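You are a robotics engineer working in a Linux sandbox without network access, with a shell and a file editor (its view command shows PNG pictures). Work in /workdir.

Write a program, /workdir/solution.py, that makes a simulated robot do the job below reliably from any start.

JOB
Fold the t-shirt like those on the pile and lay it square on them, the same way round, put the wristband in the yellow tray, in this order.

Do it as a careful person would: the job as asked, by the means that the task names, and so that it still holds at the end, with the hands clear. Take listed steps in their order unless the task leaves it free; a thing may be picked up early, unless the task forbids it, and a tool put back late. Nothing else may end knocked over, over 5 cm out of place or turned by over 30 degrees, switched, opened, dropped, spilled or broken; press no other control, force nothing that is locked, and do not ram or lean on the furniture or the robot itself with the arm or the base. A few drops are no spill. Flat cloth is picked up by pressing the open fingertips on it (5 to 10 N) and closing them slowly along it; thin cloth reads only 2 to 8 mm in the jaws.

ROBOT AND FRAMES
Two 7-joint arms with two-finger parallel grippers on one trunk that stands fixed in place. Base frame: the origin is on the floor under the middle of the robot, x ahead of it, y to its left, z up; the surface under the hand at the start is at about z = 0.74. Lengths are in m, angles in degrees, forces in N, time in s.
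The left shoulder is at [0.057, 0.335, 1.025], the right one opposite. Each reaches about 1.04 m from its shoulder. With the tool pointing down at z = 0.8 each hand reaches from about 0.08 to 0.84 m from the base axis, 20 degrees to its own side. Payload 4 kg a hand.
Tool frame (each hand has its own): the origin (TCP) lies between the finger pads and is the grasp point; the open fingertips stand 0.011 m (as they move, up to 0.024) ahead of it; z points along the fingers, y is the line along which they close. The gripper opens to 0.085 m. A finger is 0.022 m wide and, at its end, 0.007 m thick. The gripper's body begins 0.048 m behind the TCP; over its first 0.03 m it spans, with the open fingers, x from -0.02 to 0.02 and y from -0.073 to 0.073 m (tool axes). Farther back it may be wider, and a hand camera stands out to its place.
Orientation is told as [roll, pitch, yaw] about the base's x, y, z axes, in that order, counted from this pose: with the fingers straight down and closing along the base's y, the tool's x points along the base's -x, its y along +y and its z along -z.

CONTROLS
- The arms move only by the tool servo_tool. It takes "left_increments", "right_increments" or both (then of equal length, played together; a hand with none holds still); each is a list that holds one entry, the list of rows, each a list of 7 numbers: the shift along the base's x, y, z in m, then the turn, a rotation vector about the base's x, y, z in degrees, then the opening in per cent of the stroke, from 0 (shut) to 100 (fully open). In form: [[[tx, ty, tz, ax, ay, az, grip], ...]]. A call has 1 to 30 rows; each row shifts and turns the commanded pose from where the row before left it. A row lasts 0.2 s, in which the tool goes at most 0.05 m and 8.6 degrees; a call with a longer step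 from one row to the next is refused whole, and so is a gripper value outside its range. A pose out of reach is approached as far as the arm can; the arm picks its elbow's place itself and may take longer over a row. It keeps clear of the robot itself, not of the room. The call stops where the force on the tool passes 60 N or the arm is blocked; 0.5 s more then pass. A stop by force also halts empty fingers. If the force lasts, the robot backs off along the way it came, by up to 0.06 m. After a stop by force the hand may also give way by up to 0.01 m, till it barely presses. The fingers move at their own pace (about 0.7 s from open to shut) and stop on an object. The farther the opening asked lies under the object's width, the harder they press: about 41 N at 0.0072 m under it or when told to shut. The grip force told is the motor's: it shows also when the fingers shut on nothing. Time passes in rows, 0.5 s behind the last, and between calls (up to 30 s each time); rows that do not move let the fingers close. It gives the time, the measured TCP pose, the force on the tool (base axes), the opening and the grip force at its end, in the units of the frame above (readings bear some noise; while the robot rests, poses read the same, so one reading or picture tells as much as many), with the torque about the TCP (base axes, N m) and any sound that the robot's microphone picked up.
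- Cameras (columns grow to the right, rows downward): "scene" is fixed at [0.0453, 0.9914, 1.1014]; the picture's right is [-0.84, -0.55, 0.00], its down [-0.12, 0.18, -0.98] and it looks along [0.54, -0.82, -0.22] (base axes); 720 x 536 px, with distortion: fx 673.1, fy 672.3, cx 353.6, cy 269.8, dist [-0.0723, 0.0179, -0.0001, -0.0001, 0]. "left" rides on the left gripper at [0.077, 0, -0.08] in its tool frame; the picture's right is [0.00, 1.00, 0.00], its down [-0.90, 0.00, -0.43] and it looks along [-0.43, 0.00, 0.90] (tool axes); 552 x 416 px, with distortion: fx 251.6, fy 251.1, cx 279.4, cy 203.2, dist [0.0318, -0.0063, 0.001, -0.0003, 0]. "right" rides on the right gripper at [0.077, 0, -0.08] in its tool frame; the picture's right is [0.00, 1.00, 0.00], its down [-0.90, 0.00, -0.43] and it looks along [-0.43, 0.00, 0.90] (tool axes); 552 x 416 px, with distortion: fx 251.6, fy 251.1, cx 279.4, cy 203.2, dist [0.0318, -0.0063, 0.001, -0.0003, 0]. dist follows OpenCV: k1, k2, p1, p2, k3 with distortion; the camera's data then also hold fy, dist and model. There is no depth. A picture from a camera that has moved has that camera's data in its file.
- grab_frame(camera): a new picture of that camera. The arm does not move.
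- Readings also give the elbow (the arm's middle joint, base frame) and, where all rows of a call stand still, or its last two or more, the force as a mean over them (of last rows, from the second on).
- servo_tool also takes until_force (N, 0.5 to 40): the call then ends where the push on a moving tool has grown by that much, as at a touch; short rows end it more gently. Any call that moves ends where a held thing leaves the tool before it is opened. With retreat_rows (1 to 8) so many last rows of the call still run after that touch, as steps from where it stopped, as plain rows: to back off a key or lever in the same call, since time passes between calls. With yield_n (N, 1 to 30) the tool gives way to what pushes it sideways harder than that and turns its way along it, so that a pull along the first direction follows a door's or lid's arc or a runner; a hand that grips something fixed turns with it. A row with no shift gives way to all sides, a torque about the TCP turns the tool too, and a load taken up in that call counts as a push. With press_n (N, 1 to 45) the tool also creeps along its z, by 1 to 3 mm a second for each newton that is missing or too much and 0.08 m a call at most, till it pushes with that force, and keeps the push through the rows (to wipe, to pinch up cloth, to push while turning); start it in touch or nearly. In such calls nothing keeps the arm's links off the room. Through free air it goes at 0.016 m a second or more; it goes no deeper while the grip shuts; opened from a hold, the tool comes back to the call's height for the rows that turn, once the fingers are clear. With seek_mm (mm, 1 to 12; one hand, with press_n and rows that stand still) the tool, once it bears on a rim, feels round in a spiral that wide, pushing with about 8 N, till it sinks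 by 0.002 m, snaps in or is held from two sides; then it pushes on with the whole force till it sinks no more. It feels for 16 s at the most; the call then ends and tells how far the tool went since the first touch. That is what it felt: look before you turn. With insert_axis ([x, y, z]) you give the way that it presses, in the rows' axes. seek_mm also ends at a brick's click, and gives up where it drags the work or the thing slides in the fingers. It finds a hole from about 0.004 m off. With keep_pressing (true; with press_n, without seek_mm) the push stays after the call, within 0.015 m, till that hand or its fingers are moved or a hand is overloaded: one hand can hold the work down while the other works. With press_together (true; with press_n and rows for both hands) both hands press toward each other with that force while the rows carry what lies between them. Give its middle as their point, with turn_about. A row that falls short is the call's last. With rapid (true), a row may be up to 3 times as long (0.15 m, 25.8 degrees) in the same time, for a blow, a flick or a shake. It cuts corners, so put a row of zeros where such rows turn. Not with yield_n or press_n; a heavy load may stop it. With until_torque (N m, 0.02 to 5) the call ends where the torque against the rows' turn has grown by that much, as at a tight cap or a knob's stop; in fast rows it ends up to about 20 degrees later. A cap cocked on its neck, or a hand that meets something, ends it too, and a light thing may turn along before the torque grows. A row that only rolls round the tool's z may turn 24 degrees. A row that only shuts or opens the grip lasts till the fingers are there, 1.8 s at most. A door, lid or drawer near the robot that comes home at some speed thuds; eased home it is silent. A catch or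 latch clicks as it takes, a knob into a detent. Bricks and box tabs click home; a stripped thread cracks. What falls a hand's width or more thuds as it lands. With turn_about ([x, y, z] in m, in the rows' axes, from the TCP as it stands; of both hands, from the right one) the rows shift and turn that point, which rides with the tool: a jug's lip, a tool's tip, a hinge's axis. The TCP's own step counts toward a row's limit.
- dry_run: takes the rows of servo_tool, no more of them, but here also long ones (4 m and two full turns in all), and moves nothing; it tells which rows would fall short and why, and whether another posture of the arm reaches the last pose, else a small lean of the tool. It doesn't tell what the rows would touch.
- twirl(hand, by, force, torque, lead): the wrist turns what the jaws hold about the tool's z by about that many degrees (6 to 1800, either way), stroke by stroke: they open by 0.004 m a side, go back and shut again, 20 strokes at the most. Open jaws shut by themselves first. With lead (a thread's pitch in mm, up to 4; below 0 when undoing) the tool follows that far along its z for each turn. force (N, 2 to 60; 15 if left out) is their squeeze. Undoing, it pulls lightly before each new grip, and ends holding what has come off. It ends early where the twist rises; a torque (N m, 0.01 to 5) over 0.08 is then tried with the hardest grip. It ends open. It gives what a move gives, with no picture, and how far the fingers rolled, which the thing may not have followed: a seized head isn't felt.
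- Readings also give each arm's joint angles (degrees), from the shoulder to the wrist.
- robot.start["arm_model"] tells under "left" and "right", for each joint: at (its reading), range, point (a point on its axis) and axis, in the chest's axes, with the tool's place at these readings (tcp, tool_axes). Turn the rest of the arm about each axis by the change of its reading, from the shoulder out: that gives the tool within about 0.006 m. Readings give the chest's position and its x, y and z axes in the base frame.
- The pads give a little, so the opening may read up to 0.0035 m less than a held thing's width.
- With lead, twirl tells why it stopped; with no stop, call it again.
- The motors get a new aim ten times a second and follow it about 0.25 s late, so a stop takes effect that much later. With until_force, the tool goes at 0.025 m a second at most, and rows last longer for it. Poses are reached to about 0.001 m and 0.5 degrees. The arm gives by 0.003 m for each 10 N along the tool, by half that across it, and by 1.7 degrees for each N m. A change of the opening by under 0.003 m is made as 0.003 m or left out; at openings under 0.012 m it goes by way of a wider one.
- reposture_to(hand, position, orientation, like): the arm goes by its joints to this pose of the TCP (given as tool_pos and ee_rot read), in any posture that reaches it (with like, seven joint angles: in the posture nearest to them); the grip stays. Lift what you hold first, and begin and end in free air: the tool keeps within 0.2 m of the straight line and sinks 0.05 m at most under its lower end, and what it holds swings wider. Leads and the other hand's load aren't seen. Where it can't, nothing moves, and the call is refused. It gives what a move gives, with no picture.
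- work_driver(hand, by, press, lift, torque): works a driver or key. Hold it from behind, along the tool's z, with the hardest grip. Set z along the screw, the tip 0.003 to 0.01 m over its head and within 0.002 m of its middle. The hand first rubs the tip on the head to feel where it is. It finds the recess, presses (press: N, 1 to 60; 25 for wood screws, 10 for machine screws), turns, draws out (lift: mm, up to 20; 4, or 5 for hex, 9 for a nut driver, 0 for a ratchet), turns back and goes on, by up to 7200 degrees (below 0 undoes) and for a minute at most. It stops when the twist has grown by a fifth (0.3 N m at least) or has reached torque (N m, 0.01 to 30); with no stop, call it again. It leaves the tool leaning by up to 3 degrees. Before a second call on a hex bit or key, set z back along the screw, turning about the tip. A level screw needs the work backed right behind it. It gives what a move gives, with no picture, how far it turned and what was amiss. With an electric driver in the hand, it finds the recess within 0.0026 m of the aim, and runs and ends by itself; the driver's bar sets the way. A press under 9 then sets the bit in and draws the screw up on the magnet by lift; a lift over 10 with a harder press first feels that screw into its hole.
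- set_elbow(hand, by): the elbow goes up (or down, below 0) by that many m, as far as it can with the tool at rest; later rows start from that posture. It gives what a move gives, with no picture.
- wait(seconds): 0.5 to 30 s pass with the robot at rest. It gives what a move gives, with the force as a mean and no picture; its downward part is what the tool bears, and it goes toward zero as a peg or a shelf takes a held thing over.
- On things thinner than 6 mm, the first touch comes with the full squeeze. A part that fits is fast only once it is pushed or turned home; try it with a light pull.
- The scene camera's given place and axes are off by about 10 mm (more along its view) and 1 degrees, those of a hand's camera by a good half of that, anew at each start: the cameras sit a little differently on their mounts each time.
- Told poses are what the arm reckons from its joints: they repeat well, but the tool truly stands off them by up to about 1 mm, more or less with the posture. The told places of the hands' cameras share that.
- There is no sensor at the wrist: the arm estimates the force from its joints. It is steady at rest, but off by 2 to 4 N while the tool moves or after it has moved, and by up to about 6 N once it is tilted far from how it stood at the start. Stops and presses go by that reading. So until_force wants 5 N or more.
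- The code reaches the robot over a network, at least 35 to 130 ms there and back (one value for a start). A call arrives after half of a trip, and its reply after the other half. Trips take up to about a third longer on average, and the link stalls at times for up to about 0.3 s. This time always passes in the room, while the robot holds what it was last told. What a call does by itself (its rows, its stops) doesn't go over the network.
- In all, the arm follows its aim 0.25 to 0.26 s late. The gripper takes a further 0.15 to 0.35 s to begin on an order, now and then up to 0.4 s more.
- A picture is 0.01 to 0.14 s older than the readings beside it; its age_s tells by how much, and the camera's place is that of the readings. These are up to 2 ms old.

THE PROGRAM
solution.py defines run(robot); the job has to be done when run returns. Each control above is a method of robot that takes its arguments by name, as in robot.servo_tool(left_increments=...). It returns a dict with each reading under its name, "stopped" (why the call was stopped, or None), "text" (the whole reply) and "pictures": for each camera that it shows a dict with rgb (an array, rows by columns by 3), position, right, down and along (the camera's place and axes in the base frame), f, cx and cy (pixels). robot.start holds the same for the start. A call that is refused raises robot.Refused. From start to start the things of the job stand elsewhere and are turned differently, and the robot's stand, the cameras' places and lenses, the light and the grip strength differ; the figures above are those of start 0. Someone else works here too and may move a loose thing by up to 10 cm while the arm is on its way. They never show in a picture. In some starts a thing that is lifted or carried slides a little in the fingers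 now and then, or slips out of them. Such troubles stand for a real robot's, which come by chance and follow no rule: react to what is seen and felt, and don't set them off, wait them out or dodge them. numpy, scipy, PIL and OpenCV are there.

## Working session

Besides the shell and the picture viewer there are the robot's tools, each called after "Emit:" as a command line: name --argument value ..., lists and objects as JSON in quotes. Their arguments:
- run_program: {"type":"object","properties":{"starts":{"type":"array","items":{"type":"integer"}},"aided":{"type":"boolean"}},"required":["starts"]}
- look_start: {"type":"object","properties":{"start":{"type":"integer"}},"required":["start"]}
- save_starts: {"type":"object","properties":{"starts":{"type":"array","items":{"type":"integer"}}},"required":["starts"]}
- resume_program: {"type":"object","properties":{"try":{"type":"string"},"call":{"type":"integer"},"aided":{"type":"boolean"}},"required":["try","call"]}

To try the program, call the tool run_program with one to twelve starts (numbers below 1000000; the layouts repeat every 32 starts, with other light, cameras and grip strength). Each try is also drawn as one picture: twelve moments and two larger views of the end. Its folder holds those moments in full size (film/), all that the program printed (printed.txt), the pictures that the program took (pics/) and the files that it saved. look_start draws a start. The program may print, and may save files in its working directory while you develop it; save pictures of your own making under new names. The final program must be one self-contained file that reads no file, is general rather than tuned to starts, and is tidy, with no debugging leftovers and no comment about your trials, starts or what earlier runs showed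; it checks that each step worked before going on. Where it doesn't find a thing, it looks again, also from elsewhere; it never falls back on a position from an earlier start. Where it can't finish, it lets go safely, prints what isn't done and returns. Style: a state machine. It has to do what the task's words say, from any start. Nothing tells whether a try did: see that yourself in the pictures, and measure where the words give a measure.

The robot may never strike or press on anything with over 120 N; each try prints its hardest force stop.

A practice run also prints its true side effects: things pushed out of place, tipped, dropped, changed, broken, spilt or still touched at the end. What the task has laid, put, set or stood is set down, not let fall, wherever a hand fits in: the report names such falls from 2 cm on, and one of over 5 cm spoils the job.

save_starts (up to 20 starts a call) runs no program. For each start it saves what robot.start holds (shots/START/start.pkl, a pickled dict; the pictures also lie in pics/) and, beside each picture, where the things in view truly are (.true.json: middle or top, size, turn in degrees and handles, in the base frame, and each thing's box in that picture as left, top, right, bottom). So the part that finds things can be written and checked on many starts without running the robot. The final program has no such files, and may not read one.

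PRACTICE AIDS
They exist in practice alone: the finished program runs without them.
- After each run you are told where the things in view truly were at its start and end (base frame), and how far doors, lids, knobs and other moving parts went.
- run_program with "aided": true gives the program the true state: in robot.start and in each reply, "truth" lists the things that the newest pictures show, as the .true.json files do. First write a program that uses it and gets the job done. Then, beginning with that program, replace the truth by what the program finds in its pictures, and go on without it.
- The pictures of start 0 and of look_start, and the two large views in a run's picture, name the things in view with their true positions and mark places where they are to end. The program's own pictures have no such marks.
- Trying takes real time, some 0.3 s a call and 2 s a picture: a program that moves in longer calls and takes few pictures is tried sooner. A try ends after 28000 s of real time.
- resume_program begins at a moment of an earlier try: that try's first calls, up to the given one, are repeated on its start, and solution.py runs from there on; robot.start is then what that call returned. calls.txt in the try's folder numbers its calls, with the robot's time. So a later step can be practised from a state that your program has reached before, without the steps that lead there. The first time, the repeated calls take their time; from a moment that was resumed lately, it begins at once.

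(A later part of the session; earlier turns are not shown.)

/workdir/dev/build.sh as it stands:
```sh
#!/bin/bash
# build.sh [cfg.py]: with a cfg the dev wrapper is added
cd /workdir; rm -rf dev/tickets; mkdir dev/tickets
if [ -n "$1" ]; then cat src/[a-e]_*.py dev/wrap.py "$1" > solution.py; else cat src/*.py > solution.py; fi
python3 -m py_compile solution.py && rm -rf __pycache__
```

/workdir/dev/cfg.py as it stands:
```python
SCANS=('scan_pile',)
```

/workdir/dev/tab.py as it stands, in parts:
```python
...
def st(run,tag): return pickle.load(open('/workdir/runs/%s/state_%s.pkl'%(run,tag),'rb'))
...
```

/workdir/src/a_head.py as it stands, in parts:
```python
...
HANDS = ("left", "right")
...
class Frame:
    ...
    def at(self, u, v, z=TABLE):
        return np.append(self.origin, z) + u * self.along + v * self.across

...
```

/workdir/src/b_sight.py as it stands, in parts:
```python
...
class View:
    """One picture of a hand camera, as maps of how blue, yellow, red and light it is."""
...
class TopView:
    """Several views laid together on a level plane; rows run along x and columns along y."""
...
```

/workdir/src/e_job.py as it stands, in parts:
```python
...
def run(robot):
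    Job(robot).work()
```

```bash
cd /workdir && cat dev/ksim.py && cat dev/tab.py dev/hm.py dev/tv.py dev/sn.py
```

```text
"""ksim.py [-v] layouts...: kinematic run of solution.py (dev build) with made-up perception"""
import sys,os,json,glob,pickle,runpy,math,numpy as np
sys.path.insert(0,'/workdir/dev'); from kin import *
D=np.diag([-1.,1,-1]); H=('left','right')
def truth(n):
    T={}
    for f in glob.glob('/workdir/shots/%d/**/*.true.json'%n,recursive=True):
        j=json.load(open(f))
        for t in (j if isinstance(j,list) else j.get('things',j.get('truth',[]))): T.setdefault(t['name'],[]).append(t)
    return T
class Sim:
    class Refused(Exception): pass
    def __init__(s,n,verbose):
        s.start=pickle.load(open('/workdir/shots/%d/start.pkl'%n,'rb')); s.st={k:v for k,v in s.start.items() if k!='pictures'}; s.v=verbose
        s.P={h:(np.array(s.st[h+'_tool_pos']),Rot.from_euler('xyz',s.st[h+'_ee_rot'],degrees=True).as_matrix()@D) for h in H}
        s.q={h:ik(h,s.st[h+'_joint angles'],*s.P[h])[0] for h in H}; s.t=0; s.tag=''; s.stats={}; s.o={h:.085 for h in H}
    def note(s):
        S=s.stats.setdefault(s.tag,dict(clear=(9,),lim=(999,),err=0,j6=999))
        c=clear(s.q['left'],s.q['right']); S['clear']=min(S['clear'],c); s.cmin=min(s.cmin,c)
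        for h in H:
            m=np.minimum(s.q[h]-A[h][5][:,0],A[h][5][:,1]-s.q[h]); S['lim']=min(S['lim'],(round(m.min()),h[0]+str(m.argmin()+1))); S['j6']=min(S['j6'],s.q[h][5])
        return S
    def reply(s,what):
        for h in H:
            p,R=s.P[h]; s.st[h+'_tool_pos']=list(p); s.st[h+'_ee_rot']=list(Rot.from_matrix(R@D).as_euler('xyz',degrees=True)); s.st[h+'_joint angles']=list(s.q[h]); s.st[h+'_opening']=(.046 if .04<s.o[h]<.05 and s.tag[:4]=='band' else max(s.o[h],0.007*(s.tag[:4] in('turn','tuck','stac')))); s.st[h+'_force']=[0,0,0]; s.st[h+'_finger_force']=6
        s.st.update(time_s=s.t,text='',stopped=None)
        if s.v and (s.v=='-v' or s.tag[:4] in s.v): print(s.tag[:4],what,*['%s %s sw%d |'%(np.round(s.P[h][0],2),np.round(s.q[h]).astype(int),swivel(h,s.q[h])) for h in H],*s.cmin)
        return dict(s.st)
    def servo_tool(s,left_increments=None,right_increments=None,**kw):
        rows={h:r[0] for h,r in zip(H,(left_increments,right_increments)) if r}; n=len(list(rows.values())[0]); assert n<=30; s.cmin=(9,)
        for i in range(n):
            e=0
            for h in rows:
                w=rows[h][i]; p,R=s.P[h]; assert np.linalg.norm(w[:3])<=0.05 and np.linalg.norm(w[3:6])<=8.6 and 0<=w[6]<=100,w
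                s.P[h]=p+w[:3],Rot.from_rotvec(w[3:6],degrees=True).as_matrix()@R; s.q[h],x=ik(h,s.q[h],*s.P[h],it=25); e=max(e,x); s.o[h]=w[6]*.00085
            S=s.note(); S['err']=max(S['err'],e)
        s.t+=n*.2+.6; return s.reply('%2d'%n)
    def reposture_to(s,hand,position,orientation,like):
        p,R=np.array(position),Rot.from_euler('xyz',orientation,degrees=True).as_matrix()@D; q=np.array(like,float); s.cmin=(9,)
        for _ in range(12): q,e=ik(hand,q+.5*(np.array(like)-q),p,R,it=60)
        q0=s.q[hand]; s.t+=1+np.abs(q-q0).max()/40
        for f in np.linspace(0,1,8): s.q[hand]=q0+f*(q-q0); s.note()
        s.P[hand]=p,R; return s.reply('RP')
    def wait(s,seconds): return dict(s.st)
    def grab_frame(s,camera): return {**s.st,'pictures':{camera:None}}
LAY=pickle.load(open('/workdir/dev/layouts.pkl','rb')) if os.path.exists('/workdir/dev/layouts.pkl') else None
def run(G,n,verbose,V={}):
    g=G['Job'].survey.__globals__; Frame=g['Frame']; State=g['State']; sim=Sim(n,verbose); lay=LAY[n]
    for k,v in V.items():
        if k in g: g[k]=v
        else: g['K'][k]=v
    class O: pass
    g['View']=lambda *a:None
    job=G['Job'](sim); UPP=g['ELBOW_UP']
    def pile(*a):
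        o=O(); o.frame=Frame(lay['pile'],math.radians(lay['pile_yaw'])).moved(-.181,0); o.length=.357; o.width=.275; o.top=.8 if job.lifted else .779; o.middle=np.array(lay['pile']); o.bounds=lambda x:np.zeros(4)
        o.outline=np.array([o.frame.at(u,v)[:2] for u in(0,.356) for v in(-.1375,.1375)]); return o
    g['Pile']=pile; job.lies_as_seen=lambda *a:True
    def inspect():
        job.arms.regroup(left=UPP,right=UPP); e=job.pile.frame.origin[0]; y=job.shirt_y
        for x,t in((e+.12,10),(e+.38,20)): job.views_from(State.INSPECT,left=(x,y+.14,1.17,0,t),right=(x,y-.14,1.17,0,t))
        first=job.shirt is None
        o=job.shirt=O(); o.frame=job.free_place((.585,.284)).moved(-.01,0.005,-.02); o.hem=.005; o.left=np.array([.135,0]); o.right=np.array([-.135,0]); o.mask=None
        return State.TUCK_SIDE if first else State.STACK
    def survey():
        job.arms.regroup(left=UPP,right=UPP); job.views_from(State.SURVEY,left=(0.5,0.5,1.15,90,10),right=(0.5,-0.45,1.15,-90,10))
        for x,t in((.66,20),(.34,10)): job.views_from(State.SURVEY,left=(x,.3,1.17,0,t),right=(x,-.15,1.17,0,t))
        job.pile=job.look_at_pile(State.SURVEY,lay['pile']); f=job.flat=O(); f.frame=Frame(lay['hem'],math.radians(lay['yaw'])); f.length=.704; f.width=.498; f.cuff=.378; f.sleeve_edge=np.array([.789,-.655]); f.mask=None
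        job.tray=O(); job.tray.frame=Frame(lay['tray'],0.); job.tray.size=np.array([.11,.15]); job.tray.holds=lambda b:np.linalg.norm(b-job.tray.frame.origin)<.02; job.band=np.array(lay['band']); job.half_width=.135
        return State.TURN_OVER
    job.survey=survey; job.inspect=inspect; job.small_things=lambda h:None; g['tray_in']=lambda t:job.tray; g['band_in']=lambda t:job.band; g['print']=lambda *a:None if 'is done' in a[0] else print(n,*a)
    step=job.step
    def tagged(state): sim.tag='band' if 'BAND' in state.name or 'TRAY' in state.name else 'look' if state.name in('SURVEY','INSPECT','CHECK_PILE') else state.value; return step(state)
    job.step=tagged; job.work()
    return sim
if __name__=='__main__':
    a=sys.argv[1:]; verbose=a.pop(0) if a and a[0][0]=='-' else None; V=eval('dict(%s)'%a.pop(0)) if a and '=' in a[0] else {}
    G=runpy.run_path('/workdir/solution.py')
    for n in map(int,a) if a else range(32):
        sim=run(G,n,verbose,V)
        print('%2d t%3.0f'%(n,sim.t),' | '.join('%s %.2f %s-%s lim %d%s j6 %d%s'%(t[:4],S['clear'][0],S['clear'][1][0],S['clear'][2][0],*S['lim'],S['j6'],' ERR %.3f'%S['err'] if S['err']>.002 else '') for t,S in sim.stats.items()))
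"""tab.py runs...: widths of strip and of the stacked shirt (at shirt height)"""
import sys,pickle; sys.path.insert(0,'/workdir/dev')
exec(''.join(open('/workdir/src/'+f).read() for f in('a_head.py','b_sight.py','c_measure.py')))
def st(run,tag): return pickle.load(open('/workdir/runs/%s/state_%s.pkl'%(run,tag),'rb'))
def fr(o): f=o['frame'][2]; return Frame(f['origin'],f['yaw'])
def ext(P,u,d=0.012):
    c=P[np.abs(P[:,0]-u)<d,1]; return c.max(),c.min()
for run in sys.argv[1:]:
    try: S=st(run,'stack')
    except Exception: continue
    L=pickle.load(open('/workdir/runs/%s/log.pkl'%run,'rb')); M=S['mounts']
    t=st(run,'turn_over')['shirt'][2]; T=fr(t).local(t['outline'])
    s=S['shirt'][2]; P=fr(s).local(s['outline']); F=fr(S['pile'][2])
    pic=[p for g,r in L if g=='stack' for c,p in r.get('pictures',{}).items()][-1]
    top=TopView([View('right',pic)],M,0.794); m=[m for m in top.cloths() if np.linalg.norm(top.xy[m].mean(0)-F.at(.18,0)[:2])<.15][0]; Q=F.local(outline_of(top,m))
    o=[r for g,r in L if g=='stack' and 'snaps' in r][-1]
    print('%-12s turnR %s | strip L %s R %s W %s | pile L %s R %s W %s | o %.1f %.1f'%(run,*[' '.join('%3.0f'%(1000*x) for x in v) for v in([-ext(T,u)[1] for u in(.05,.35,.62)],[ext(P,u)[0] for u in(.05,.35,.62)],[-ext(P,u)[1] for u in(.05,.35,.62)],[np.subtract(*ext(P,u)) for u in(.05,.35,.62)],[ext(Q,u)[0] for u in(.04,.16,.29)],[-ext(Q,u)[1] for u in(.04,.16,.29)],[np.subtract(*ext(Q,u)) for u in(.04,.16,.29)])],1000*o['left_opening'],1000*o['right_opening']))
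"""hm.py out tag runs...: height maps by plane sweep"""
import sys,pickle; sys.path.insert(0,'/workdir/dev')
exec(''.join(open('/workdir/src/'+f).read() for f in('a_head.py','b_sight.py','c_measure.py')))
def hmap(run,tag):
    L=pickle.load(open('/workdir/runs/%s/log.pkl'%run,'rb')); M=pickle.load(open('/workdir/runs/%s/mounts.pkl'%run,'rb'))
    pics=[p for t,r in L if t==tag for c,p in r.get('pictures',{}).items()]
    if not pics: return None
    pile=tag=='scan_pile'; st=pickle.load(open('/workdir/runs/%s/state_%s.pkl'%(run,tag),'rb')); f=st['pile' if pile else 'shirt'][2]['frame'][2]; F=Frame(f['origin'],f['yaw'])
    res=0.0015; us=np.arange(0.39 if pile else 0.72,-0.03,-res); vs=np.arange(0.18,-0.18,-res); U,V=np.meshgrid(us,vs,indexing='ij')
    XY=F.origin+U[...,None]*F.along[:2]+V[...,None]*F.across[:2]; z0=0.779 if pile else 0.74; zs=z0+np.arange(-0.012 if pile else -0.004,0.056 if pile else 0.04,0.002)
    views=[View('right',p) for p in pics]; G=[]
    for v in views:
        g=np.log(v.picture['rgb'].astype('f4').sum(2)+20); G.append((cv2.GaussianBlur(g,(0,0),0.7)-cv2.GaussianBlur(g,(0,0),4),cv2.erode(v.free.astype('f4'),np.ones((15,15)),borderValue=0),v.picture['rgb'].astype('f4')))
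    C=[]
    for z in zs:
        P=np.dstack([XY,np.full(U.shape,z)]); S=0;S2=0;N=0
        for v,(g,fr,_) in zip(views,G):
            a,b=v.project(P,M['right']); w=cv2.remap(fr,a,b,cv2.INTER_LINEAR); x=cv2.remap(g,a,b,cv2.INTER_LINEAR); x=x/np.sqrt(cv2.GaussianBlur(x*x,(0,0),4)+1e-5)
            S=S+w*x; S2=S2+w*x*x; N=N+w
        C.append(cv2.GaussianBlur(((S*S-S2)/np.maximum(N*(N-1),1)).astype('f4'),(0,0),4))
    C=np.array(C); H=zs[C.argmax(0)]; H=cv2.medianBlur(H.astype('f4'),5); H=cv2.GaussianBlur(H,(0,0),1.5)
    P=np.dstack([XY,H]); acc=0;tot=1e-9
    for v,(g,fr,rgb) in zip(views,G):
        a,b=v.project(P,M['right']); pl,_=v.pose(M['right']); w=cv2.remap(fr,a,b,cv2.INTER_LINEAR)*((pl[2]-H)/np.linalg.norm(P-pl,axis=2))**12; acc=acc+w[...,None]*cv2.remap(rgb,a,b,cv2.INTER_LINEAR); tot=tot+w
    rgb=acc/tot[...,None]; cloth=ndimage.binary_fill_holes((rgb[...,2]-rgb[...,0])/(rgb[...,2]+rgb[...,0]+1)>0.125)
    im=cv2.applyColorMap(np.clip((H-z0)/(0.05 if pile else 0.025)*255,0,255).astype('u1'),cv2.COLORMAP_TURBO); im[~cloth]=255
    pic=np.clip(rgb[...,::-1]*120/np.median(rgb[cloth].mean(1)),0,255).astype('u1')
    if pile:
        for x in(im,pic): cv2.rectangle(x,(int((.18-.143)/res),int((.39-.365)/res)),(int((.18+.143)/res),int((.39+.007)/res)),(0,0,255),1)
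    h=(H-z0)[ndimage.binary_erosion(cloth,iterations=8)]*1000; print(run,tag,'height mm p10/50/90/99',np.percentile(h,[10,50,90,99]).round(0))
    cv2.putText(pic,run.split('start')[1],(4,18),0,0.6,(0,0,255),2)
    return np.vstack([pic,im]) if pile else im
if __name__=='__main__':
    rows=[np.hstack([x for x in(hmap(r,tag) for r in sys.argv[3:]) if x is not None]) for tag in sys.argv[2].split(',')]
    w=max(r.shape[1] for r in rows); cv2.imwrite(sys.argv[1],np.vstack([np.pad(r,((0,0),(0,w-r.shape[1]),(0,0))) for r in rows]))
"""tv.py out tag runs...: calibrated top views after a step"""
import sys,pickle; sys.path.insert(0,'/workdir/dev')
exec(''.join(open('/workdir/src/'+f).read() for f in('a_head.py','b_sight.py','c_measure.py')))
def load(run): return pickle.load(open('/workdir/runs/%s/log.pkl'%run,'rb')),pickle.load(open('/workdir/runs/%s/mounts.pkl'%run,'rb'))
def rgbtop(pics,M,cx,cy,h,w,z=0.742,res=0.0016):
    xs=np.arange(cx+h/2,cx-h/2,-res)[:int(h/res)-1]; ys=np.arange(cy+w/2,cy-w/2,-res)[:int(w/res)-1]
    P=np.stack([*np.meshgrid(xs,ys,indexing='ij'),np.full((len(xs),len(ys)),z)],-1); acc=0; tot=1e-12
    for c,p in pics:
        v=View(c,p); a,b=v.project(P,M[c]); pl,_=v.pose(M[c])
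        wt=cv2.remap(cv2.blur(cv2.erode(v.free.astype('f4'),np.ones((5,5)),borderValue=0),(9,9)),a,b,cv2.INTER_LINEAR)*((pl[2]-z)/np.linalg.norm(P-pl,axis=2))**20
        im=cv2.remap(np.ascontiguousarray(p['rgb'][...,::-1]),a,b,cv2.INTER_CUBIC).astype('f4')
        im*=200/np.percentile(p['rgb'][:230].reshape(-1,3)[:,::-1],85,axis=0)
        acc=acc+wt[...,None]*im; tot=tot+wt
    im=np.clip(acc/tot[...,None],0,255).astype('u1')
    return im,(lambda q:(int(round((cy+w/2-q[1])/res)),int(round((cx+h/2-q[0])/res))))
if __name__=='__main__':
  rows=[]
  for tag in sys.argv[2].split(','):
    ims=[]
    for run in sys.argv[3:]:
        L,M=load(run); pics=[(c,p) for t,r in L if t==tag for c,p in r.get('pictures',{}).items()]
        W=0.62 if tag=='turn_over' else 0.42
        if not pics: continue
        if tag=='stack':
            if len(pics)<2: continue
            pp=pics[0][1]['position']; T=TopView([View(*pics[0])],M,0.775); m=[m for m in T.cloths() if np.linalg.norm(T.xy[m].mean(0)-pp[:2])<.15][0]; pile=Pile(T,m); c=pile.frame.at(.178,0)
            im,f=rgbtop(pics[-1:],M,c[0],c[1],0.5,0.44,0.785,0.0012)
            cv2.polylines(im,[np.array([f(pile.frame.at(u,v)) for u,v in((-.007,-.143),(-.007,.143),(.365,.143),(.365,-.143))])],True,(0,0,255),1)
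        else:
            pics=pics[-4:]; c=np.mean([p['position'] for _,p in pics],0)
            im,f=rgbtop(pics,M,c[0]+0.05,c[1]+(0.03 if W>.5 else 0),0.78,W,res=0.0018)
        cv2.putText(im,run.split('start')[1],(4,18),0,0.6,(0,0,255),2); ims.append(im)
    if ims: rows.append(np.hstack(ims))
  w=max(r.shape[1] for r in rows)
  cv2.imwrite(sys.argv[1],np.vstack([np.pad(r,((0,0),(0,w-r.shape[1]),(0,0))) for r in rows]))
"""sn.py out cols width tags runs...: snapshots taken while cloth is held"""
import sys,pickle,cv2,numpy as np; sys.path.insert(0,'/workdir/dev')
from vis import sheet,bgr
ims=[];lab=[]
for run in sys.argv[5:]:
    L=pickle.load(open('/workdir/runs/%s/log.pkl'%run,'rb'))
    for i,(t,r) in enumerate(L):
        if t[:4] in sys.argv[4]:
            for c,p in r.get('snaps',{}).items(): ims.append(bgr(p,int(sys.argv[3]))); lab.append('%s #%d %s'%(run.split('start')[1],i,t[:4]))
sheet(ims,sys.argv[1],int(sys.argv[2]),lab)
```

```bash
cd /workdir && dev/build.sh dev/cfg.py && timeout 500 python3 dev/ksim.py -turn 6
```

```text
turn  8 [0.5  0.25 1.12] [ -6  20 -25  69   9  92 -18] sw11 | [ 0.5  -0.25  1.12] [ 11  18   2  70  -1  92 -10] sw0 | 0.41 fore fore
turn RP [0.5  0.25 1.12] [ -6  20 -25  69   9  92 -18] sw11 | [ 0.5  -0.25  1.12] [-28  37 -80  68  37 102 -41] sw51 | 0.373 wrist fore
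turn  1 [0.5  0.25 1.12] [ -6  20 -25  69   9  92 -18] sw11 | [ 0.5  -0.25  1.12] [-28  37 -80  68  37 102 -41] sw51 | 0.41 fore fore
turn 14 [ 0.31 -0.26  0.86] [ 52  67 -27  34   7  91 -66] sw27 | [ 0.85 -0.33  0.86] [ -4  73 -53  28  66  76 -53] sw52 | 0.011 wrist upper
turn  2 [ 0.31 -0.26  0.78] [ 51  72 -27  39   8  81 -64] sw26 | [ 0.85 -0.33  0.78] [ -6  78 -51  34  68  68 -59] sw50 | 0.018 fore upper
turn  8 [ 0.31 -0.24  0.76] [ 49  70 -27  48   8  75 -63] sw26 | [ 0.86 -0.31  0.76] [ -2  81 -51  26  68  69 -56] sw51 | 0.022 fore upper
turn  1 [ 0.31 -0.24  0.79] [ 49  67 -27  47   7  78 -64] sw26 | [ 0.86 -0.31  0.79] [ -1  79 -51  25  67  72 -55] sw52 | 0.018 fore upper
turn  9 [ 0.31 -0.31  1.13] [ 54  48 -30  25   6  92 -69] sw28 | [ 0.86 -0.41  1.12] [-16  57 -65  23  61  77  -6] sw61 | 0.029 wrist upper
turn 11 [ 0.31 -0.08  1.  ] [ 27  28 -34  86   0  66 -56] sw17 | [ 0.86 -0.08  1.01] [  8  66 -63  24  63  71 -16] sw60 | 0.039 fing upper
turn 10 [0.31 0.1  0.78] [ 20  38 -23 118  13  35 -51] sw14 | [0.86 0.14 0.77] [ 22  87 -57  26  72  38 -18] sw59 | 0.169 wrist upper
turn  4 [0.31 0.15 0.84] [ 10  29 -28 120  10  43 -44] sw14 | [0.86 0.16 0.83] [ 23  83 -58  26  72  40 -18] sw58 | 0.179 fore fore
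 6 t178 look 0.19 f-f lim 11l4 j6 17 | turn 0.01 w-u lim 15r6 j6 34 | tuck 0.09 w-u lim 8l4 j6 -11 | stac 0.01 c-w lim 5r6 j6 0 | band 0.18 w-w lim 20r6 j6 43
```

```bash
cd /workdir && cat > dev/cfg.py <<'EOF'
SCANS=('scan_pile',)
def VARIANT(n): return dict(tl=20,tl1=20) if n in (414,387,386,396,401,413) else {}
EOF
dev/build.sh dev/cfg.py && python3 dev/ksim.py tl=20,tl1=20 30 3 2 12 17 29
```

```text
30 t175 look 0.17 c-u lim 12l4 j6 36 | turn 0.02 w-u lim 9l4 j6 23 | tuck 0.14 w-u lim 7l4 j6 -2 | stac 0.05 c-w lim 8r6 j6 14 | band 0.18 w-w lim 20r6 j6 39
 3 t173 look 0.19 f-f lim 11l4 j6 17 | turn 0.03 f-u lim 15r6 j6 34 | tuck 0.09 w-u lim 8l4 j6 -11 | stac 0.05 c-w lim 5r6 j6 22 | band 0.18 w-w lim 22r6 j6 37
 2 t175 look 0.14 c-u lim 11l4 j6 40 | turn 0.04 w-u lim 7l4 j6 25 | tuck 0.14 w-u lim 7l4 j6 0 | stac 0.02 w-u lim 10r6 j6 29 | band 0.18 w-w lim 20r6 j6 19
12 t168 look 0.19 f-f lim 12l4 j6 33 | turn 0.07 f-u lim 10l4 j6 23 | tuck 0.14 w-u lim 7l4 j6 -2 | stac 0.05 c-w lim 5r6 j6 10 | band 0.18 w-w lim 23r6 j6 35
17 t171 look 0.19 f-f lim 12l4 j6 35 | turn 0.08 f-u lim 15l4 j6 27 | tuck 0.14 w-u lim 8l4 j6 0 | stac 0.05 c-w lim 8r6 j6 22 | band 0.18 w-w lim 22r6 j6 42
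29 t170 look 0.18 c-w lim 12l4 j6 34 | turn 0.07 f-u lim 13l4 j6 25 | tuck 0.14 w-u lim 7l4 j6 -2 | stac 0.05 c-w lim 8r4 j6 19 | band 0.18 w-w lim 22r6 j6 38
```

Emit:
run_program --starts '[390,414,405,387,397,386,409,396,388,401,384,413]'

```text
start 390: the program ran to its end; ended at 254 s after 166 calls; force stops 0; side effects: none; picture: runs/021_start390/film.png
truly, at the start (base frame, m): blue antistatic t-shirt middle [0.65, -0.03, 0.742], its own corners (two of the hem, then the upper outer ends) [[0.283, -0.279, 0.742], [0.283, 0.219, 0.741], [0.833, 0.332, 0.742], [0.832, -0.392, 0.741]], the middle of its top edge [0.963, -0.03, 0.742], 100% lying open; wristband middle [0.684, 0.442, 0.75], turned 74.0 degrees; folded blue t-shirt middle [0.477, -0.568, 0.769], turned -87.0 degrees; folded blue t-shirt middle [0.493, -0.572, 0.749], turned -89.0 degrees
truly, at the end (base frame, m): blue antistatic t-shirt middle [0.721, -0.577, 0.795], its own corners (two of the hem, then the upper outer ends) [[0.689, -0.563, 0.763], [0.703, -0.667, 0.741], [0.701, -0.593, 0.762], [0.746, -0.614, 0.775]], the middle of its top edge [0.748, -0.574, 0.746], 11% lying open; wristband middle [0.684, 0.442, 0.75], turned 74.0 degrees; yellow tray top [0.745, -0.51, 0.744], turned -90.0 degrees
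Setback in STACK: a move was stopped: stopped in row 1 (left hand): the arm was blocked; the commanded pose is now the measured one
Setback in CHECK_PILE: a part of the pile is out of view
Setback in CHECK_PILE: a part of the pile is out of view
Setback in CHECK_PILE: a part of the pile is out of view
Not done: the shirt is not folded and laid on the pile; the wristband is not in the yellow tray.

start 414: the program ran to its end; ended at 255 s after 152 calls; force stops 0; side effects: none; picture: runs/021_start414/film.png
truly, at the start (base frame, m): blue antistatic t-shirt middle [0.6, -0.03, 0.742], its own corners (two of the hem, then the upper outer ends) [[0.233, -0.279, 0.742], [0.233, 0.219, 0.741], [0.783, 0.332, 0.742], [0.782, -0.392, 0.741]], the middle of its top edge [0.913, -0.03, 0.742], 100% lying open; wristband middle [0.627, 0.408, 0.75], turned 15.0 degrees; yellow tray top [0.695, -0.51, 0.744], turned -90.0 degrees; folded blue t-shirt middle [0.423, -0.58, 0.769], turned -89.0 degrees
truly, at the end (base frame, m): blue antistatic t-shirt middle [0.412, -0.584, 0.791], its own corners (two of the hem, then the upper outer ends) [[0.577, -0.512, 0.788], [0.605, -0.664, 0.78], [0.485, -0.593, 0.784], [0.5, -0.616, 0.789]], the middle of its top edge [0.577, -0.597, 0.787], 27% lying open; wristband middle [0.697, -0.51, 0.754], turned -57.0 degrees; yellow tray top [0.695, -0.51, 0.744], turned -90.0 degrees
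The job is done.

start 405: the program ran to its end; ended at 249 s after 148 calls; force stops 0; side effects: none; picture: runs/021_start405/film.png
truly, at the start (base frame, m): blue antistatic t-shirt middle [0.6, -0.03, 0.742], its own corners (two of the hem, then the upper outer ends) [[0.233, -0.279, 0.742], [0.233, 0.219, 0.741], [0.783, 0.332, 0.742], [0.782, -0.392, 0.741]], the middle of its top edge [0.913, -0.03, 0.742], 100% lying open; wristband middle [0.619, 0.416, 0.75], turned 150.0 degrees; yellow tray top [0.695, -0.51, 0.744], turned -90.0 degrees; folded blue t-shirt middle [0.427, -0.566, 0.769], turned -89.0 degrees
truly, at the end (base frame, m): blue antistatic t-shirt middle [0.417, -0.57, 0.791], its own corners (two of the hem, then the upper outer ends) [[0.573, -0.503, 0.792], [0.611, -0.672, 0.777], [0.503, -0.611, 0.784], [0.491, -0.598, 0.795]], the middle of its top edge [0.578, -0.552, 0.787], 28% lying open; wristband middle [0.704, -0.51, 0.754], turned 69.0 degrees; yellow tray top [0.695, -0.51, 0.744], turned -90.0 degrees
The job is done.

start 387: the program ran to its end; ended at 257 s after 156 calls; force stops 0; side effects: none; picture: runs/021_start387/film.png
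truly, at the start (base frame, m): blue antistatic t-shirt middle [0.65, 0.02, 0.742], its own corners (two of the hem, then the upper outer ends) [[0.283, -0.229, 0.742], [0.283, 0.269, 0.741], [0.833, 0.382, 0.742], [0.832, -0.342, 0.741]], the middle of its top edge [0.963, 0.02, 0.742], 100% lying open; wristband middle [0.627, 0.593, 0.75], turned 104.0 degrees; yellow tray top [0.745, -0.46, 0.744], turned -90.0 degrees
truly, at the end (base frame, m): blue antistatic t-shirt middle [0.471, -0.521, 0.792], its own corners (two of the hem, then the upper outer ends) [[0.639, -0.463, 0.783], [0.663, -0.601, 0.779], [0.546, -0.549, 0.784], [0.555, -0.558, 0.791]], the middle of its top edge [0.632, -0.513, 0.787], 27% lying open; wristband middle [0.749, -0.461, 0.754], turned 9.0 degrees; yellow tray top [0.745, -0.46, 0.744], turned -90.0 degrees; folded blue t-shirt middle [0.477, -0.516, 0.769], turned -89.0 degrees
Setback in CHECK_TRAY: the wristband does not show in the tray
The job is done.

start 397: the program ran to its end; ended at 261 s after 168 calls; force stops 0; side effects: none; picture: runs/021_start397/film.png
truly, at the start (base frame, m): blue antistatic t-shirt middle [0.675, 0.065, 0.742], its own corners (two of the hem, then the upper outer ends) [[0.297, -0.167, 0.742], [0.32, 0.33, 0.742], [0.873, 0.418, 0.742], [0.841, -0.304, 0.741]], the middle of its top edge [0.984, 0.052, 0.742], 100% lying open; wristband middle [0.66, 0.443, 0.75], turned -77.0 degrees; yellow tray top [0.745, -0.46, 0.744], turned -90.0 degrees; folded blue t-shirt middle [0.476, -0.484, 0.769], turned -87.0 degrees; folded blue t-shirt middle [0.493, -0.488, 0.749], turned -90.0 degrees; yellow tray middle [0.745, -0.46, 0.752], turned -90.0 degrees
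truly, at the end (base frame, m): blue antistatic t-shirt middle [0.459, -0.492, 0.792], its own corners (two of the hem, then the upper outer ends) [[0.613, -0.447, 0.796], [0.657, -0.579, 0.783], [0.527, -0.515, 0.784], [0.537, -0.544, 0.79]], the middle of its top edge [0.627, -0.488, 0.788], 27% lying open; wristband middle [0.749, -0.459, 0.754], turned -134.0 degrees; yellow tray top [0.745, -0.46, 0.744], turned -90.0 degrees; folded blue t-shirt middle [0.476, -0.484, 0.769], turned -87.0 degrees; folded blue t-shirt middle [0.493, -0.488, 0.749], turned -90.0 degrees
Setback in PUT_BAND: a move was stopped: stopped in row 11 (right hand): the held thing left the tool; the commanded pose is now the measured one
The job is done.

start 386: the program ran to its end; ended at 238 s after 146 calls; force stops 0; side effects: none; picture: runs/021_start386/film.png
truly, at the start (base frame, m): blue antistatic t-shirt middle [0.586, 0.022, 0.742], its own corners (two of the hem, then the upper outer ends) [[0.226, -0.237, 0.742], [0.212, 0.261, 0.742], [0.759, 0.389, 0.742], [0.779, -0.333, 0.741]], the middle of its top edge [0.891, 0.032, 0.742], 100% lying open; wristband middle [0.463, 0.432, 0.75], turned 4.0 degrees; yellow tray top [0.645, -0.51, 0.744], turned -90.0 degrees; yellow tray middle [0.645, -0.51, 0.752], turned -90.0 degrees; folded blue t-shirt middle [0.377, -0.566, 0.769], turned -89.0 degrees; folded blue t-shirt middle [0.395, -0.573, 0.749], turned -91.0 degrees
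truly, at the end (base frame, m): blue antistatic t-shirt middle [0.372, -0.561, 0.791], its own corners (two of the hem, then the upper outer ends) [[0.536, -0.506, 0.783], [0.564, -0.633, 0.78], [0.448, -0.573, 0.784], [0.478, -0.536, 0.792]], the middle of its top edge [0.536, -0.566, 0.786], 27% lying open; wristband middle [0.649, -0.51, 0.754], turned -75.0 degrees; yellow tray top [0.645, -0.51, 0.744], turned -90.0 degrees
The job is done.

start 409: the program ran to its end; ended at 293 s after 195 calls; force stops 0; side effects: none; picture: runs/021_start409/film.png
truly, at the start (base frame, m): blue antistatic t-shirt middle [0.539, 0.206, 0.742], its own corners (two of the hem, then the upper outer ends) [[0.181, -0.055, 0.742], [0.168, 0.441, 0.731], [0.705, 0.571, 0.752], [0.733, -0.148, 0.741]], the middle of its top edge [0.852, 0.218, 0.742], 100% lying open; wristband middle [0.711, 0.605, 0.75], turned -44.0 degrees; yellow tray top [0.645, -0.31, 0.744], turned -90.0 degrees; folded blue t-shirt middle [0.377, -0.366, 0.769], turned -89.0 degrees
truly, at the end (base frame, m): blue antistatic t-shirt middle [0.368, -0.375, 0.792], its own corners (two of the hem, then the upper outer ends) [[0.529, -0.306, 0.785], [0.54, -0.499, 0.788], [0.448, -0.417, 0.784], [0.46, -0.373, 0.804]], the middle of its top edge [0.532, -0.373, 0.781], 28% lying open; wristband middle [0.664, -0.323, 0.77], turned -44.0 degrees; yellow tray top [0.645, -0.31, 0.744], turned -90.0 degrees; folded blue t-shirt middle [0.377, -0.366, 0.769], turned -89.0 degrees; yellow tray middle [0.645, -0.31, 0.752], turned -90.0 degrees; folded blue t-shirt middle [0.395, -0.373, 0.749], turned -91.0 degrees
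Setback in RELAY_BAND: a move was stopped: stopped in row 11 (left hand): the held thing left the tool; the commanded pose is now the measured one
Setback in TAKE_BAND: a move was stopped: stopped in row 1 (right hand): the held thing left the tool; the commanded pose is now the measured one
The job is done.

start 396: the program ran to its end; ended at 281 s after 175 calls; force stops 0; side effects: none; picture: runs/021_start396/film.png
truly, at the start (base frame, m): blue antistatic t-shirt middle [0.6, 0.17, 0.742], its own corners (two of the hem, then the upper outer ends) [[0.233, -0.079, 0.742], [0.233, 0.419, 0.741], [0.783, 0.532, 0.742], [0.782, -0.192, 0.741]], the middle of its top edge [0.913, 0.17, 0.742], 100% lying open; wristband middle [0.617, 0.714, 0.75], turned 97.0 degrees; folded blue t-shirt middle [0.426, -0.344, 0.769], turned -89.0 degrees; folded blue t-shirt middle [0.444, -0.351, 0.749], turned -92.0 degrees
truly, at the end (base frame, m): blue antistatic t-shirt middle [0.419, -0.346, 0.791], its own corners (two of the hem, then the upper outer ends) [[0.581, -0.262, 0.784], [0.609, -0.438, 0.787], [0.484, -0.367, 0.784], [0.508, -0.377, 0.791]], the middle of its top edge [0.587, -0.342, 0.783], 28% lying open; wristband middle [0.696, -0.307, 0.754], turned -4.0 degrees; folded blue t-shirt middle [0.426, -0.344, 0.769], turned -89.0 degrees; folded blue t-shirt middle [0.444, -0.351, 0.749], turned -92.0 degrees; yellow tray middle [0.695, -0.31, 0.752], turned -90.0 degrees
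Setback in TAKE_BAND: a move was stopped: stopped in row 6 (left hand): the held thing left the tool; the commanded pose is now the measured one
The job is done.

start 388: the program ran to its end; ended at 236 s after 145 calls; force stops 0; side effects: none; picture: runs/021_start388/film.png
truly, at the start (base frame, m): blue antistatic t-shirt middle [0.56, 0.155, 0.741], its own corners (two of the hem, then the upper outer ends) [[0.213, -0.075, 0.697], [0.217, 0.414, 0.716], [0.756, 0.51, 0.741], [0.727, -0.214, 0.741]], the middle of its top edge [0.872, 0.143, 0.742], 100% lying open; wristband middle [0.468, 0.57, 0.75], turned -70.0 degrees; yellow tray top [0.695, -0.36, 0.744], turned -90.0 degrees; folded blue t-shirt middle [0.429, -0.406, 0.769], turned -87.0 degrees; folded blue t-shirt middle [0.446, -0.41, 0.749], turned -90.0 degrees
truly, at the end (base frame, m): blue antistatic t-shirt middle [0.423, -0.414, 0.791], its own corners (two of the hem, then the upper outer ends) [[0.585, -0.337, 0.795], [0.611, -0.498, 0.782], [0.505, -0.45, 0.784], [0.511, -0.433, 0.794]], the middle of its top edge [0.587, -0.409, 0.786], 28% lying open; wristband middle [0.695, -0.36, 0.754], turned -170.0 degrees; yellow tray top [0.695, -0.36, 0.744], turned -90.0 degrees; folded blue t-shirt middle [0.425, -0.405, 0.769], turned -87.0 degrees; folded blue t-shirt middle [0.442, -0.409, 0.749], turned -90.0 degrees; yellow tray middle [0.695, -0.36, 0.752], turned -90.0 degrees
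The job is done.

start 401: the program ran to its end; ended at 236 s after 147 calls; force stops 0; side effects: none; picture: runs/021_start401/film.png
truly, at the start (base frame, m): blue antistatic t-shirt middle [0.566, 0.114, 0.741], its own corners (two of the hem, then the upper outer ends) [[0.214, -0.115, 0.702], [0.216, 0.377, 0.725], [0.764, 0.468, 0.741], [0.731, -0.256, 0.741]], the middle of its top edge [0.878, 0.1, 0.742], 100% lying open; wristband middle [0.691, 0.598, 0.75], turned 48.0 degrees; yellow tray top [0.695, -0.41, 0.744], turned -90.0 degrees
truly, at the end (base frame, m): blue antistatic t-shirt middle [0.412, -0.442, 0.791], its own corners (two of the hem, then the upper outer ends) [[0.585, -0.37, 0.786], [0.602, -0.55, 0.78], [0.484, -0.492, 0.784], [0.499, -0.45, 0.795]], the middle of its top edge [0.568, -0.43, 0.787], 29% lying open; wristband middle [0.695, -0.412, 0.754], turned -46.0 degrees; yellow tray top [0.695, -0.41, 0.744], turned -90.0 degrees; folded blue t-shirt middle [0.42, -0.442, 0.769], turned -89.0 degrees; folded blue t-shirt middle [0.438, -0.449, 0.749], turned -92.0 degrees
The job is done.

start 384: the program ran to its end; ended at 291 s after 187 calls; force stops 0; side effects: none; picture: runs/021_start384/film.png
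truly, at the start (base frame, m): blue antistatic t-shirt middle [0.6, 0.02, 0.742], its own corners (two of the hem, then the upper outer ends) [[0.233, -0.229, 0.742], [0.233, 0.269, 0.741], [0.783, 0.382, 0.742], [0.782, -0.342, 0.741]], the middle of its top edge [0.913, 0.02, 0.742], 100% lying open; wristband middle [0.669, 0.464, 0.75], turned -173.0 degrees; yellow tray top [0.695, -0.46, 0.744], turned -90.0 degrees; folded blue t-shirt middle [0.427, -0.516, 0.769], turned -89.0 degrees
truly, at the end (base frame, m): blue antistatic t-shirt middle [0.423, -0.524, 0.793], its own corners (two of the hem, then the upper outer ends) [[0.583, -0.462, 0.8], [0.614, -0.611, 0.776], [0.497, -0.554, 0.784], [0.5, -0.56, 0.795]], the middle of its top edge [0.578, -0.513, 0.786], 26% lying open; wristband middle [0.702, -0.461, 0.754], turned 108.0 degrees; yellow tray top [0.695, -0.46, 0.744], turned -90.0 degrees
Setback in TAKE_BAND: a move was stopped: stopped in row 1 (right hand): the held thing left the tool; the commanded pose is now the measured one
Setback in TAKE_BAND: a move was stopped: stopped in row 6 (right hand): the held thing left the tool; the commanded pose is now the measured one
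The job is done.

start 413: the program ran to its end; ended at 260 s after 165 calls; force stops 0; side effects: none; picture: runs/021_start413/film.png
truly, at the start (base frame, m): blue antistatic t-shirt middle [0.588, 0.189, 0.742], its own corners (two of the hem, then the upper outer ends) [[0.221, -0.054, 0.732], [0.225, 0.443, 0.74], [0.776, 0.548, 0.742], [0.763, -0.175, 0.741]], the middle of its top edge [0.901, 0.184, 0.742], 100% lying open; wristband middle [0.629, 0.682, 0.75], turned 34.0 degrees; yellow tray top [0.695, -0.36, 0.744], turned -90.0 degrees
truly, at the end (base frame, m): blue antistatic t-shirt middle [0.42, -0.414, 0.791], its own corners (two of the hem, then the upper outer ends) [[0.583, -0.331, 0.785], [0.608, -0.515, 0.791], [0.484, -0.425, 0.784], [0.522, -0.424, 0.788]], the middle of its top edge [0.583, -0.424, 0.785], 28% lying open; wristband middle [0.698, -0.36, 0.754], turned -71.0 degrees; yellow tray top [0.695, -0.36, 0.744], turned -90.0 degrees; folded blue t-shirt middle [0.427, -0.416, 0.769], turned -89.0 degrees; folded blue t-shirt middle [0.445, -0.423, 0.749], turned -91.0 degrees; yellow tray middle [0.695, -0.36, 0.752], turned -90.0 degrees
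Setback in RELAY_BAND: a move was stopped: stopped in row 11 (left hand): the held thing left the tool; the commanded pose is now the measured one
The job is done.
```

```bash
cd /workdir; R=$(cd runs; ls -d 021_*); python3 dev/tab.py $R; for r in $R; do echo $r; grep '==' runs/$r/trace.txt | grep -E 'TURN_OVER ->|TUCK_SIDE ->|STACK ->|CHECK_PILE ->' | awk '{printf "%s stray %s top %s %s | ", $2,$8,$10,$11}'; echo; done
```

```text
021_start384
TURN_OVER stray 0.0000 top 0.7721  | TUCK_SIDE stray 0.0000 top 0.7721  | STACK stray 0.0000 top 0.7755  | CHECK_PILE stray 0.0000 top 0.7755 0.8017 | 
021_start386
TURN_OVER stray 0.0000 top 0.7801  | TUCK_SIDE stray 0.0000 top 0.7801  | STACK stray 0.0000 top 0.7813  | CHECK_PILE stray 0.0000 top 0.7813 0.8068 | 
021_start387
TURN_OVER stray 0.0000 top 0.7728  | TUCK_SIDE stray 0.0000 top 0.7728  | STACK stray 0.0000 top 0.7750  | CHECK_PILE stray 0.0000 top 0.7750 0.8043 | 
021_start388
TURN_OVER stray 0.0000 top 0.7742  | TUCK_SIDE stray 0.0000 top 0.7742  | STACK stray 0.0000 top 0.7707  | CHECK_PILE stray 0.0000 top 0.7707 0.8004 | 
021_start390
TURN_OVER stray 0.0000 top 0.7734  | TUCK_SIDE stray 0.0000 top 0.7734  | STACK stray 0.0000 top 0.7720  | CHECK_PILE stray 0.0000 top 0.7720  | CHECK_PILE stray 0.0000 top 0.7720  | CHECK_PILE stray 0.0000 top 0.7720  | 
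021_start396
TURN_OVER stray 0.0000 top 0.7856  | TUCK_SIDE stray 0.0000 top 0.7856  | STACK stray 0.0000 top 0.7861  | CHECK_PILE stray 0.0000 top 0.7861 0.8157 | 
021_start397
TURN_OVER stray 0.0000 top 0.7734  | TUCK_SIDE stray 0.0000 top 0.7734  | STACK stray 0.0000 top 0.7758  | CHECK_PILE stray 0.0000 top 0.7758 0.8080 | 
021_start401
TURN_OVER stray 0.0000 top 0.7761  | TUCK_SIDE stray 0.0000 top 0.7761  | STACK stray 0.0000 top 0.7759  | CHECK_PILE stray 0.0000 top 0.7759 0.7995 | 
021_start405
TURN_OVER stray 0.0000 top 0.7775  | TUCK_SIDE stray 0.0000 top 0.7775  | STACK stray 0.0000 top 0.7796  | CHECK_PILE stray 0.0000 top 0.7796 0.8081 | 
021_start409
TURN_OVER stray 0.0000 top 0.7736  | TUCK_SIDE stray 0.0000 top 0.7736  | STACK stray 0.0000 top 0.7730  | CHECK_PILE stray 0.0000 top 0.7730 0.8039 | 
021_start413
TURN_OVER stray 0.0000 top 0.7785  | TUCK_SIDE stray 0.0000 top 0.7785  | STACK stray 0.0000 top 0.7777  | CHECK_PILE stray 0.0000 top 0.7777 0.8060 | 
021_start414
TURN_OVER stray 0.0000 top 0.7745  | TUCK_SIDE stray 0.0000 top 0.7745  | STACK stray 0.0000 top 0.7751  | CHECK_PILE stray 0.0000 top 0.7751 0.8082 | Traceback (most recent call last):
  File "/workdir/dev/tab.py", line 16, in <module>
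    o=[r for g,r in L if g=='stack' and 'snaps' in r][-1]
      ~~~~~~~~~~~~~~~~~~~~~~~~~~~~~~~~~~~~~~~~~~~~~~~^^^^
IndexError: list index out of range
```

```bash
cd /workdir && R=$(cd runs; ls -d 021_* | grep -v 390); python3 dev/hm.py view/hm.png scan_pile $(echo $R | cut -d' ' -f1-6) && python3 dev/hm.py view/hm2.png scan_pile $(echo $R | cut -d' ' -f7-11)
```

```text
021_start384 scan_pile height mm p10/50/90/99 [16. 26. 33. 38.]
021_start386 scan_pile height mm p10/50/90/99 [20. 26. 32. 38.]
021_start387 scan_pile height mm p10/50/90/99 [16. 24. 30. 34.]
021_start388 scan_pile height mm p10/50/90/99 [16. 21. 27. 33.]
021_start396 scan_pile height mm p10/50/90/99 [24. 32. 38. 46.]
021_start397 scan_pile height mm p10/50/90/99 [16. 24. 30. 36.]
021_start401 scan_pile height mm p10/50/90/99 [15. 22. 28. 31.]
021_start405 scan_pile height mm p10/50/90/99 [18. 26. 33. 41.]
021_start409 scan_pile height mm p10/50/90/99 [18. 25. 32. 36.]
021_start413 scan_pile height mm p10/50/90/99 [20. 25. 32. 37.]
021_start414 scan_pile height mm p10/50/90/99 [14. 20. 30. 34.]
```

```bash
cd /workdir && python3 - <<'EOF'
import re
s=open('dev/tab.py').read()
s=s.replace("o=[r for g,r in L if g=='stack' and 'snaps' in r][-1]","o=[r for g,r in L if g=='stack' and all(0.001<r[h+'_opening']<.015 for h in HANDS)][-1]")
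s=s.replace("if np.linalg.norm(top.xy[m].mean(0)-F.at(.18,0)[:2])<.15][0]","if np.linalg.norm(top.xy[m].mean(0)-F.at(.18,0)[:2])<.25][0]")
s=s.replace("    try: S=st(run,'stack')\n","    try: S=st(run,'stack'); S['stacked']\n")
s=s.replace("top=TopView([View('right',pic)],M,0.794)","top=TopView([View('right',pic)],M,S['pile'][2]['top']+.015)")
s=s.replace("print('%-12s turnR","print('%-4s turnR").replace("%(run,*[","%(run[-3:],*[")
s=s.replace("| o %.1f %.1f'","| o %.1f %.1f | u %3.0f %3.0f'").replace("1000*o['right_opening']))","1000*o['right_opening'],1000*Q[:,0].min(),1000*(Q[:,0].max()-S['pile'][2]['length'])))")
open('dev/tab.py','w').write(s)
EOF
R=$(cd runs; ls -d 021_*); python3 dev/tab.py $R
```

```text
Traceback (most recent call last):
  File "/workdir/dev/tab.py", line 16, in <module>
    o=[r for g,r in L if g=='stack' and all(0.001<r[h+'_opening']<.015 for h in HANDS)][-1]
                                        ~~~^^^^^^^^^^^^^^^^^^^^^^^^^^^^^^^^^^^^^^^^^^^
  File "/workdir/dev/tab.py", line 16, in <genexpr>
    o=[r for g,r in L if g=='stack' and all(0.001<r[h+'_opening']<.015 for h in HANDS)][-1]
                                                  ~^^^^^^^^^^^^^^
KeyError: 'left_opening'
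```

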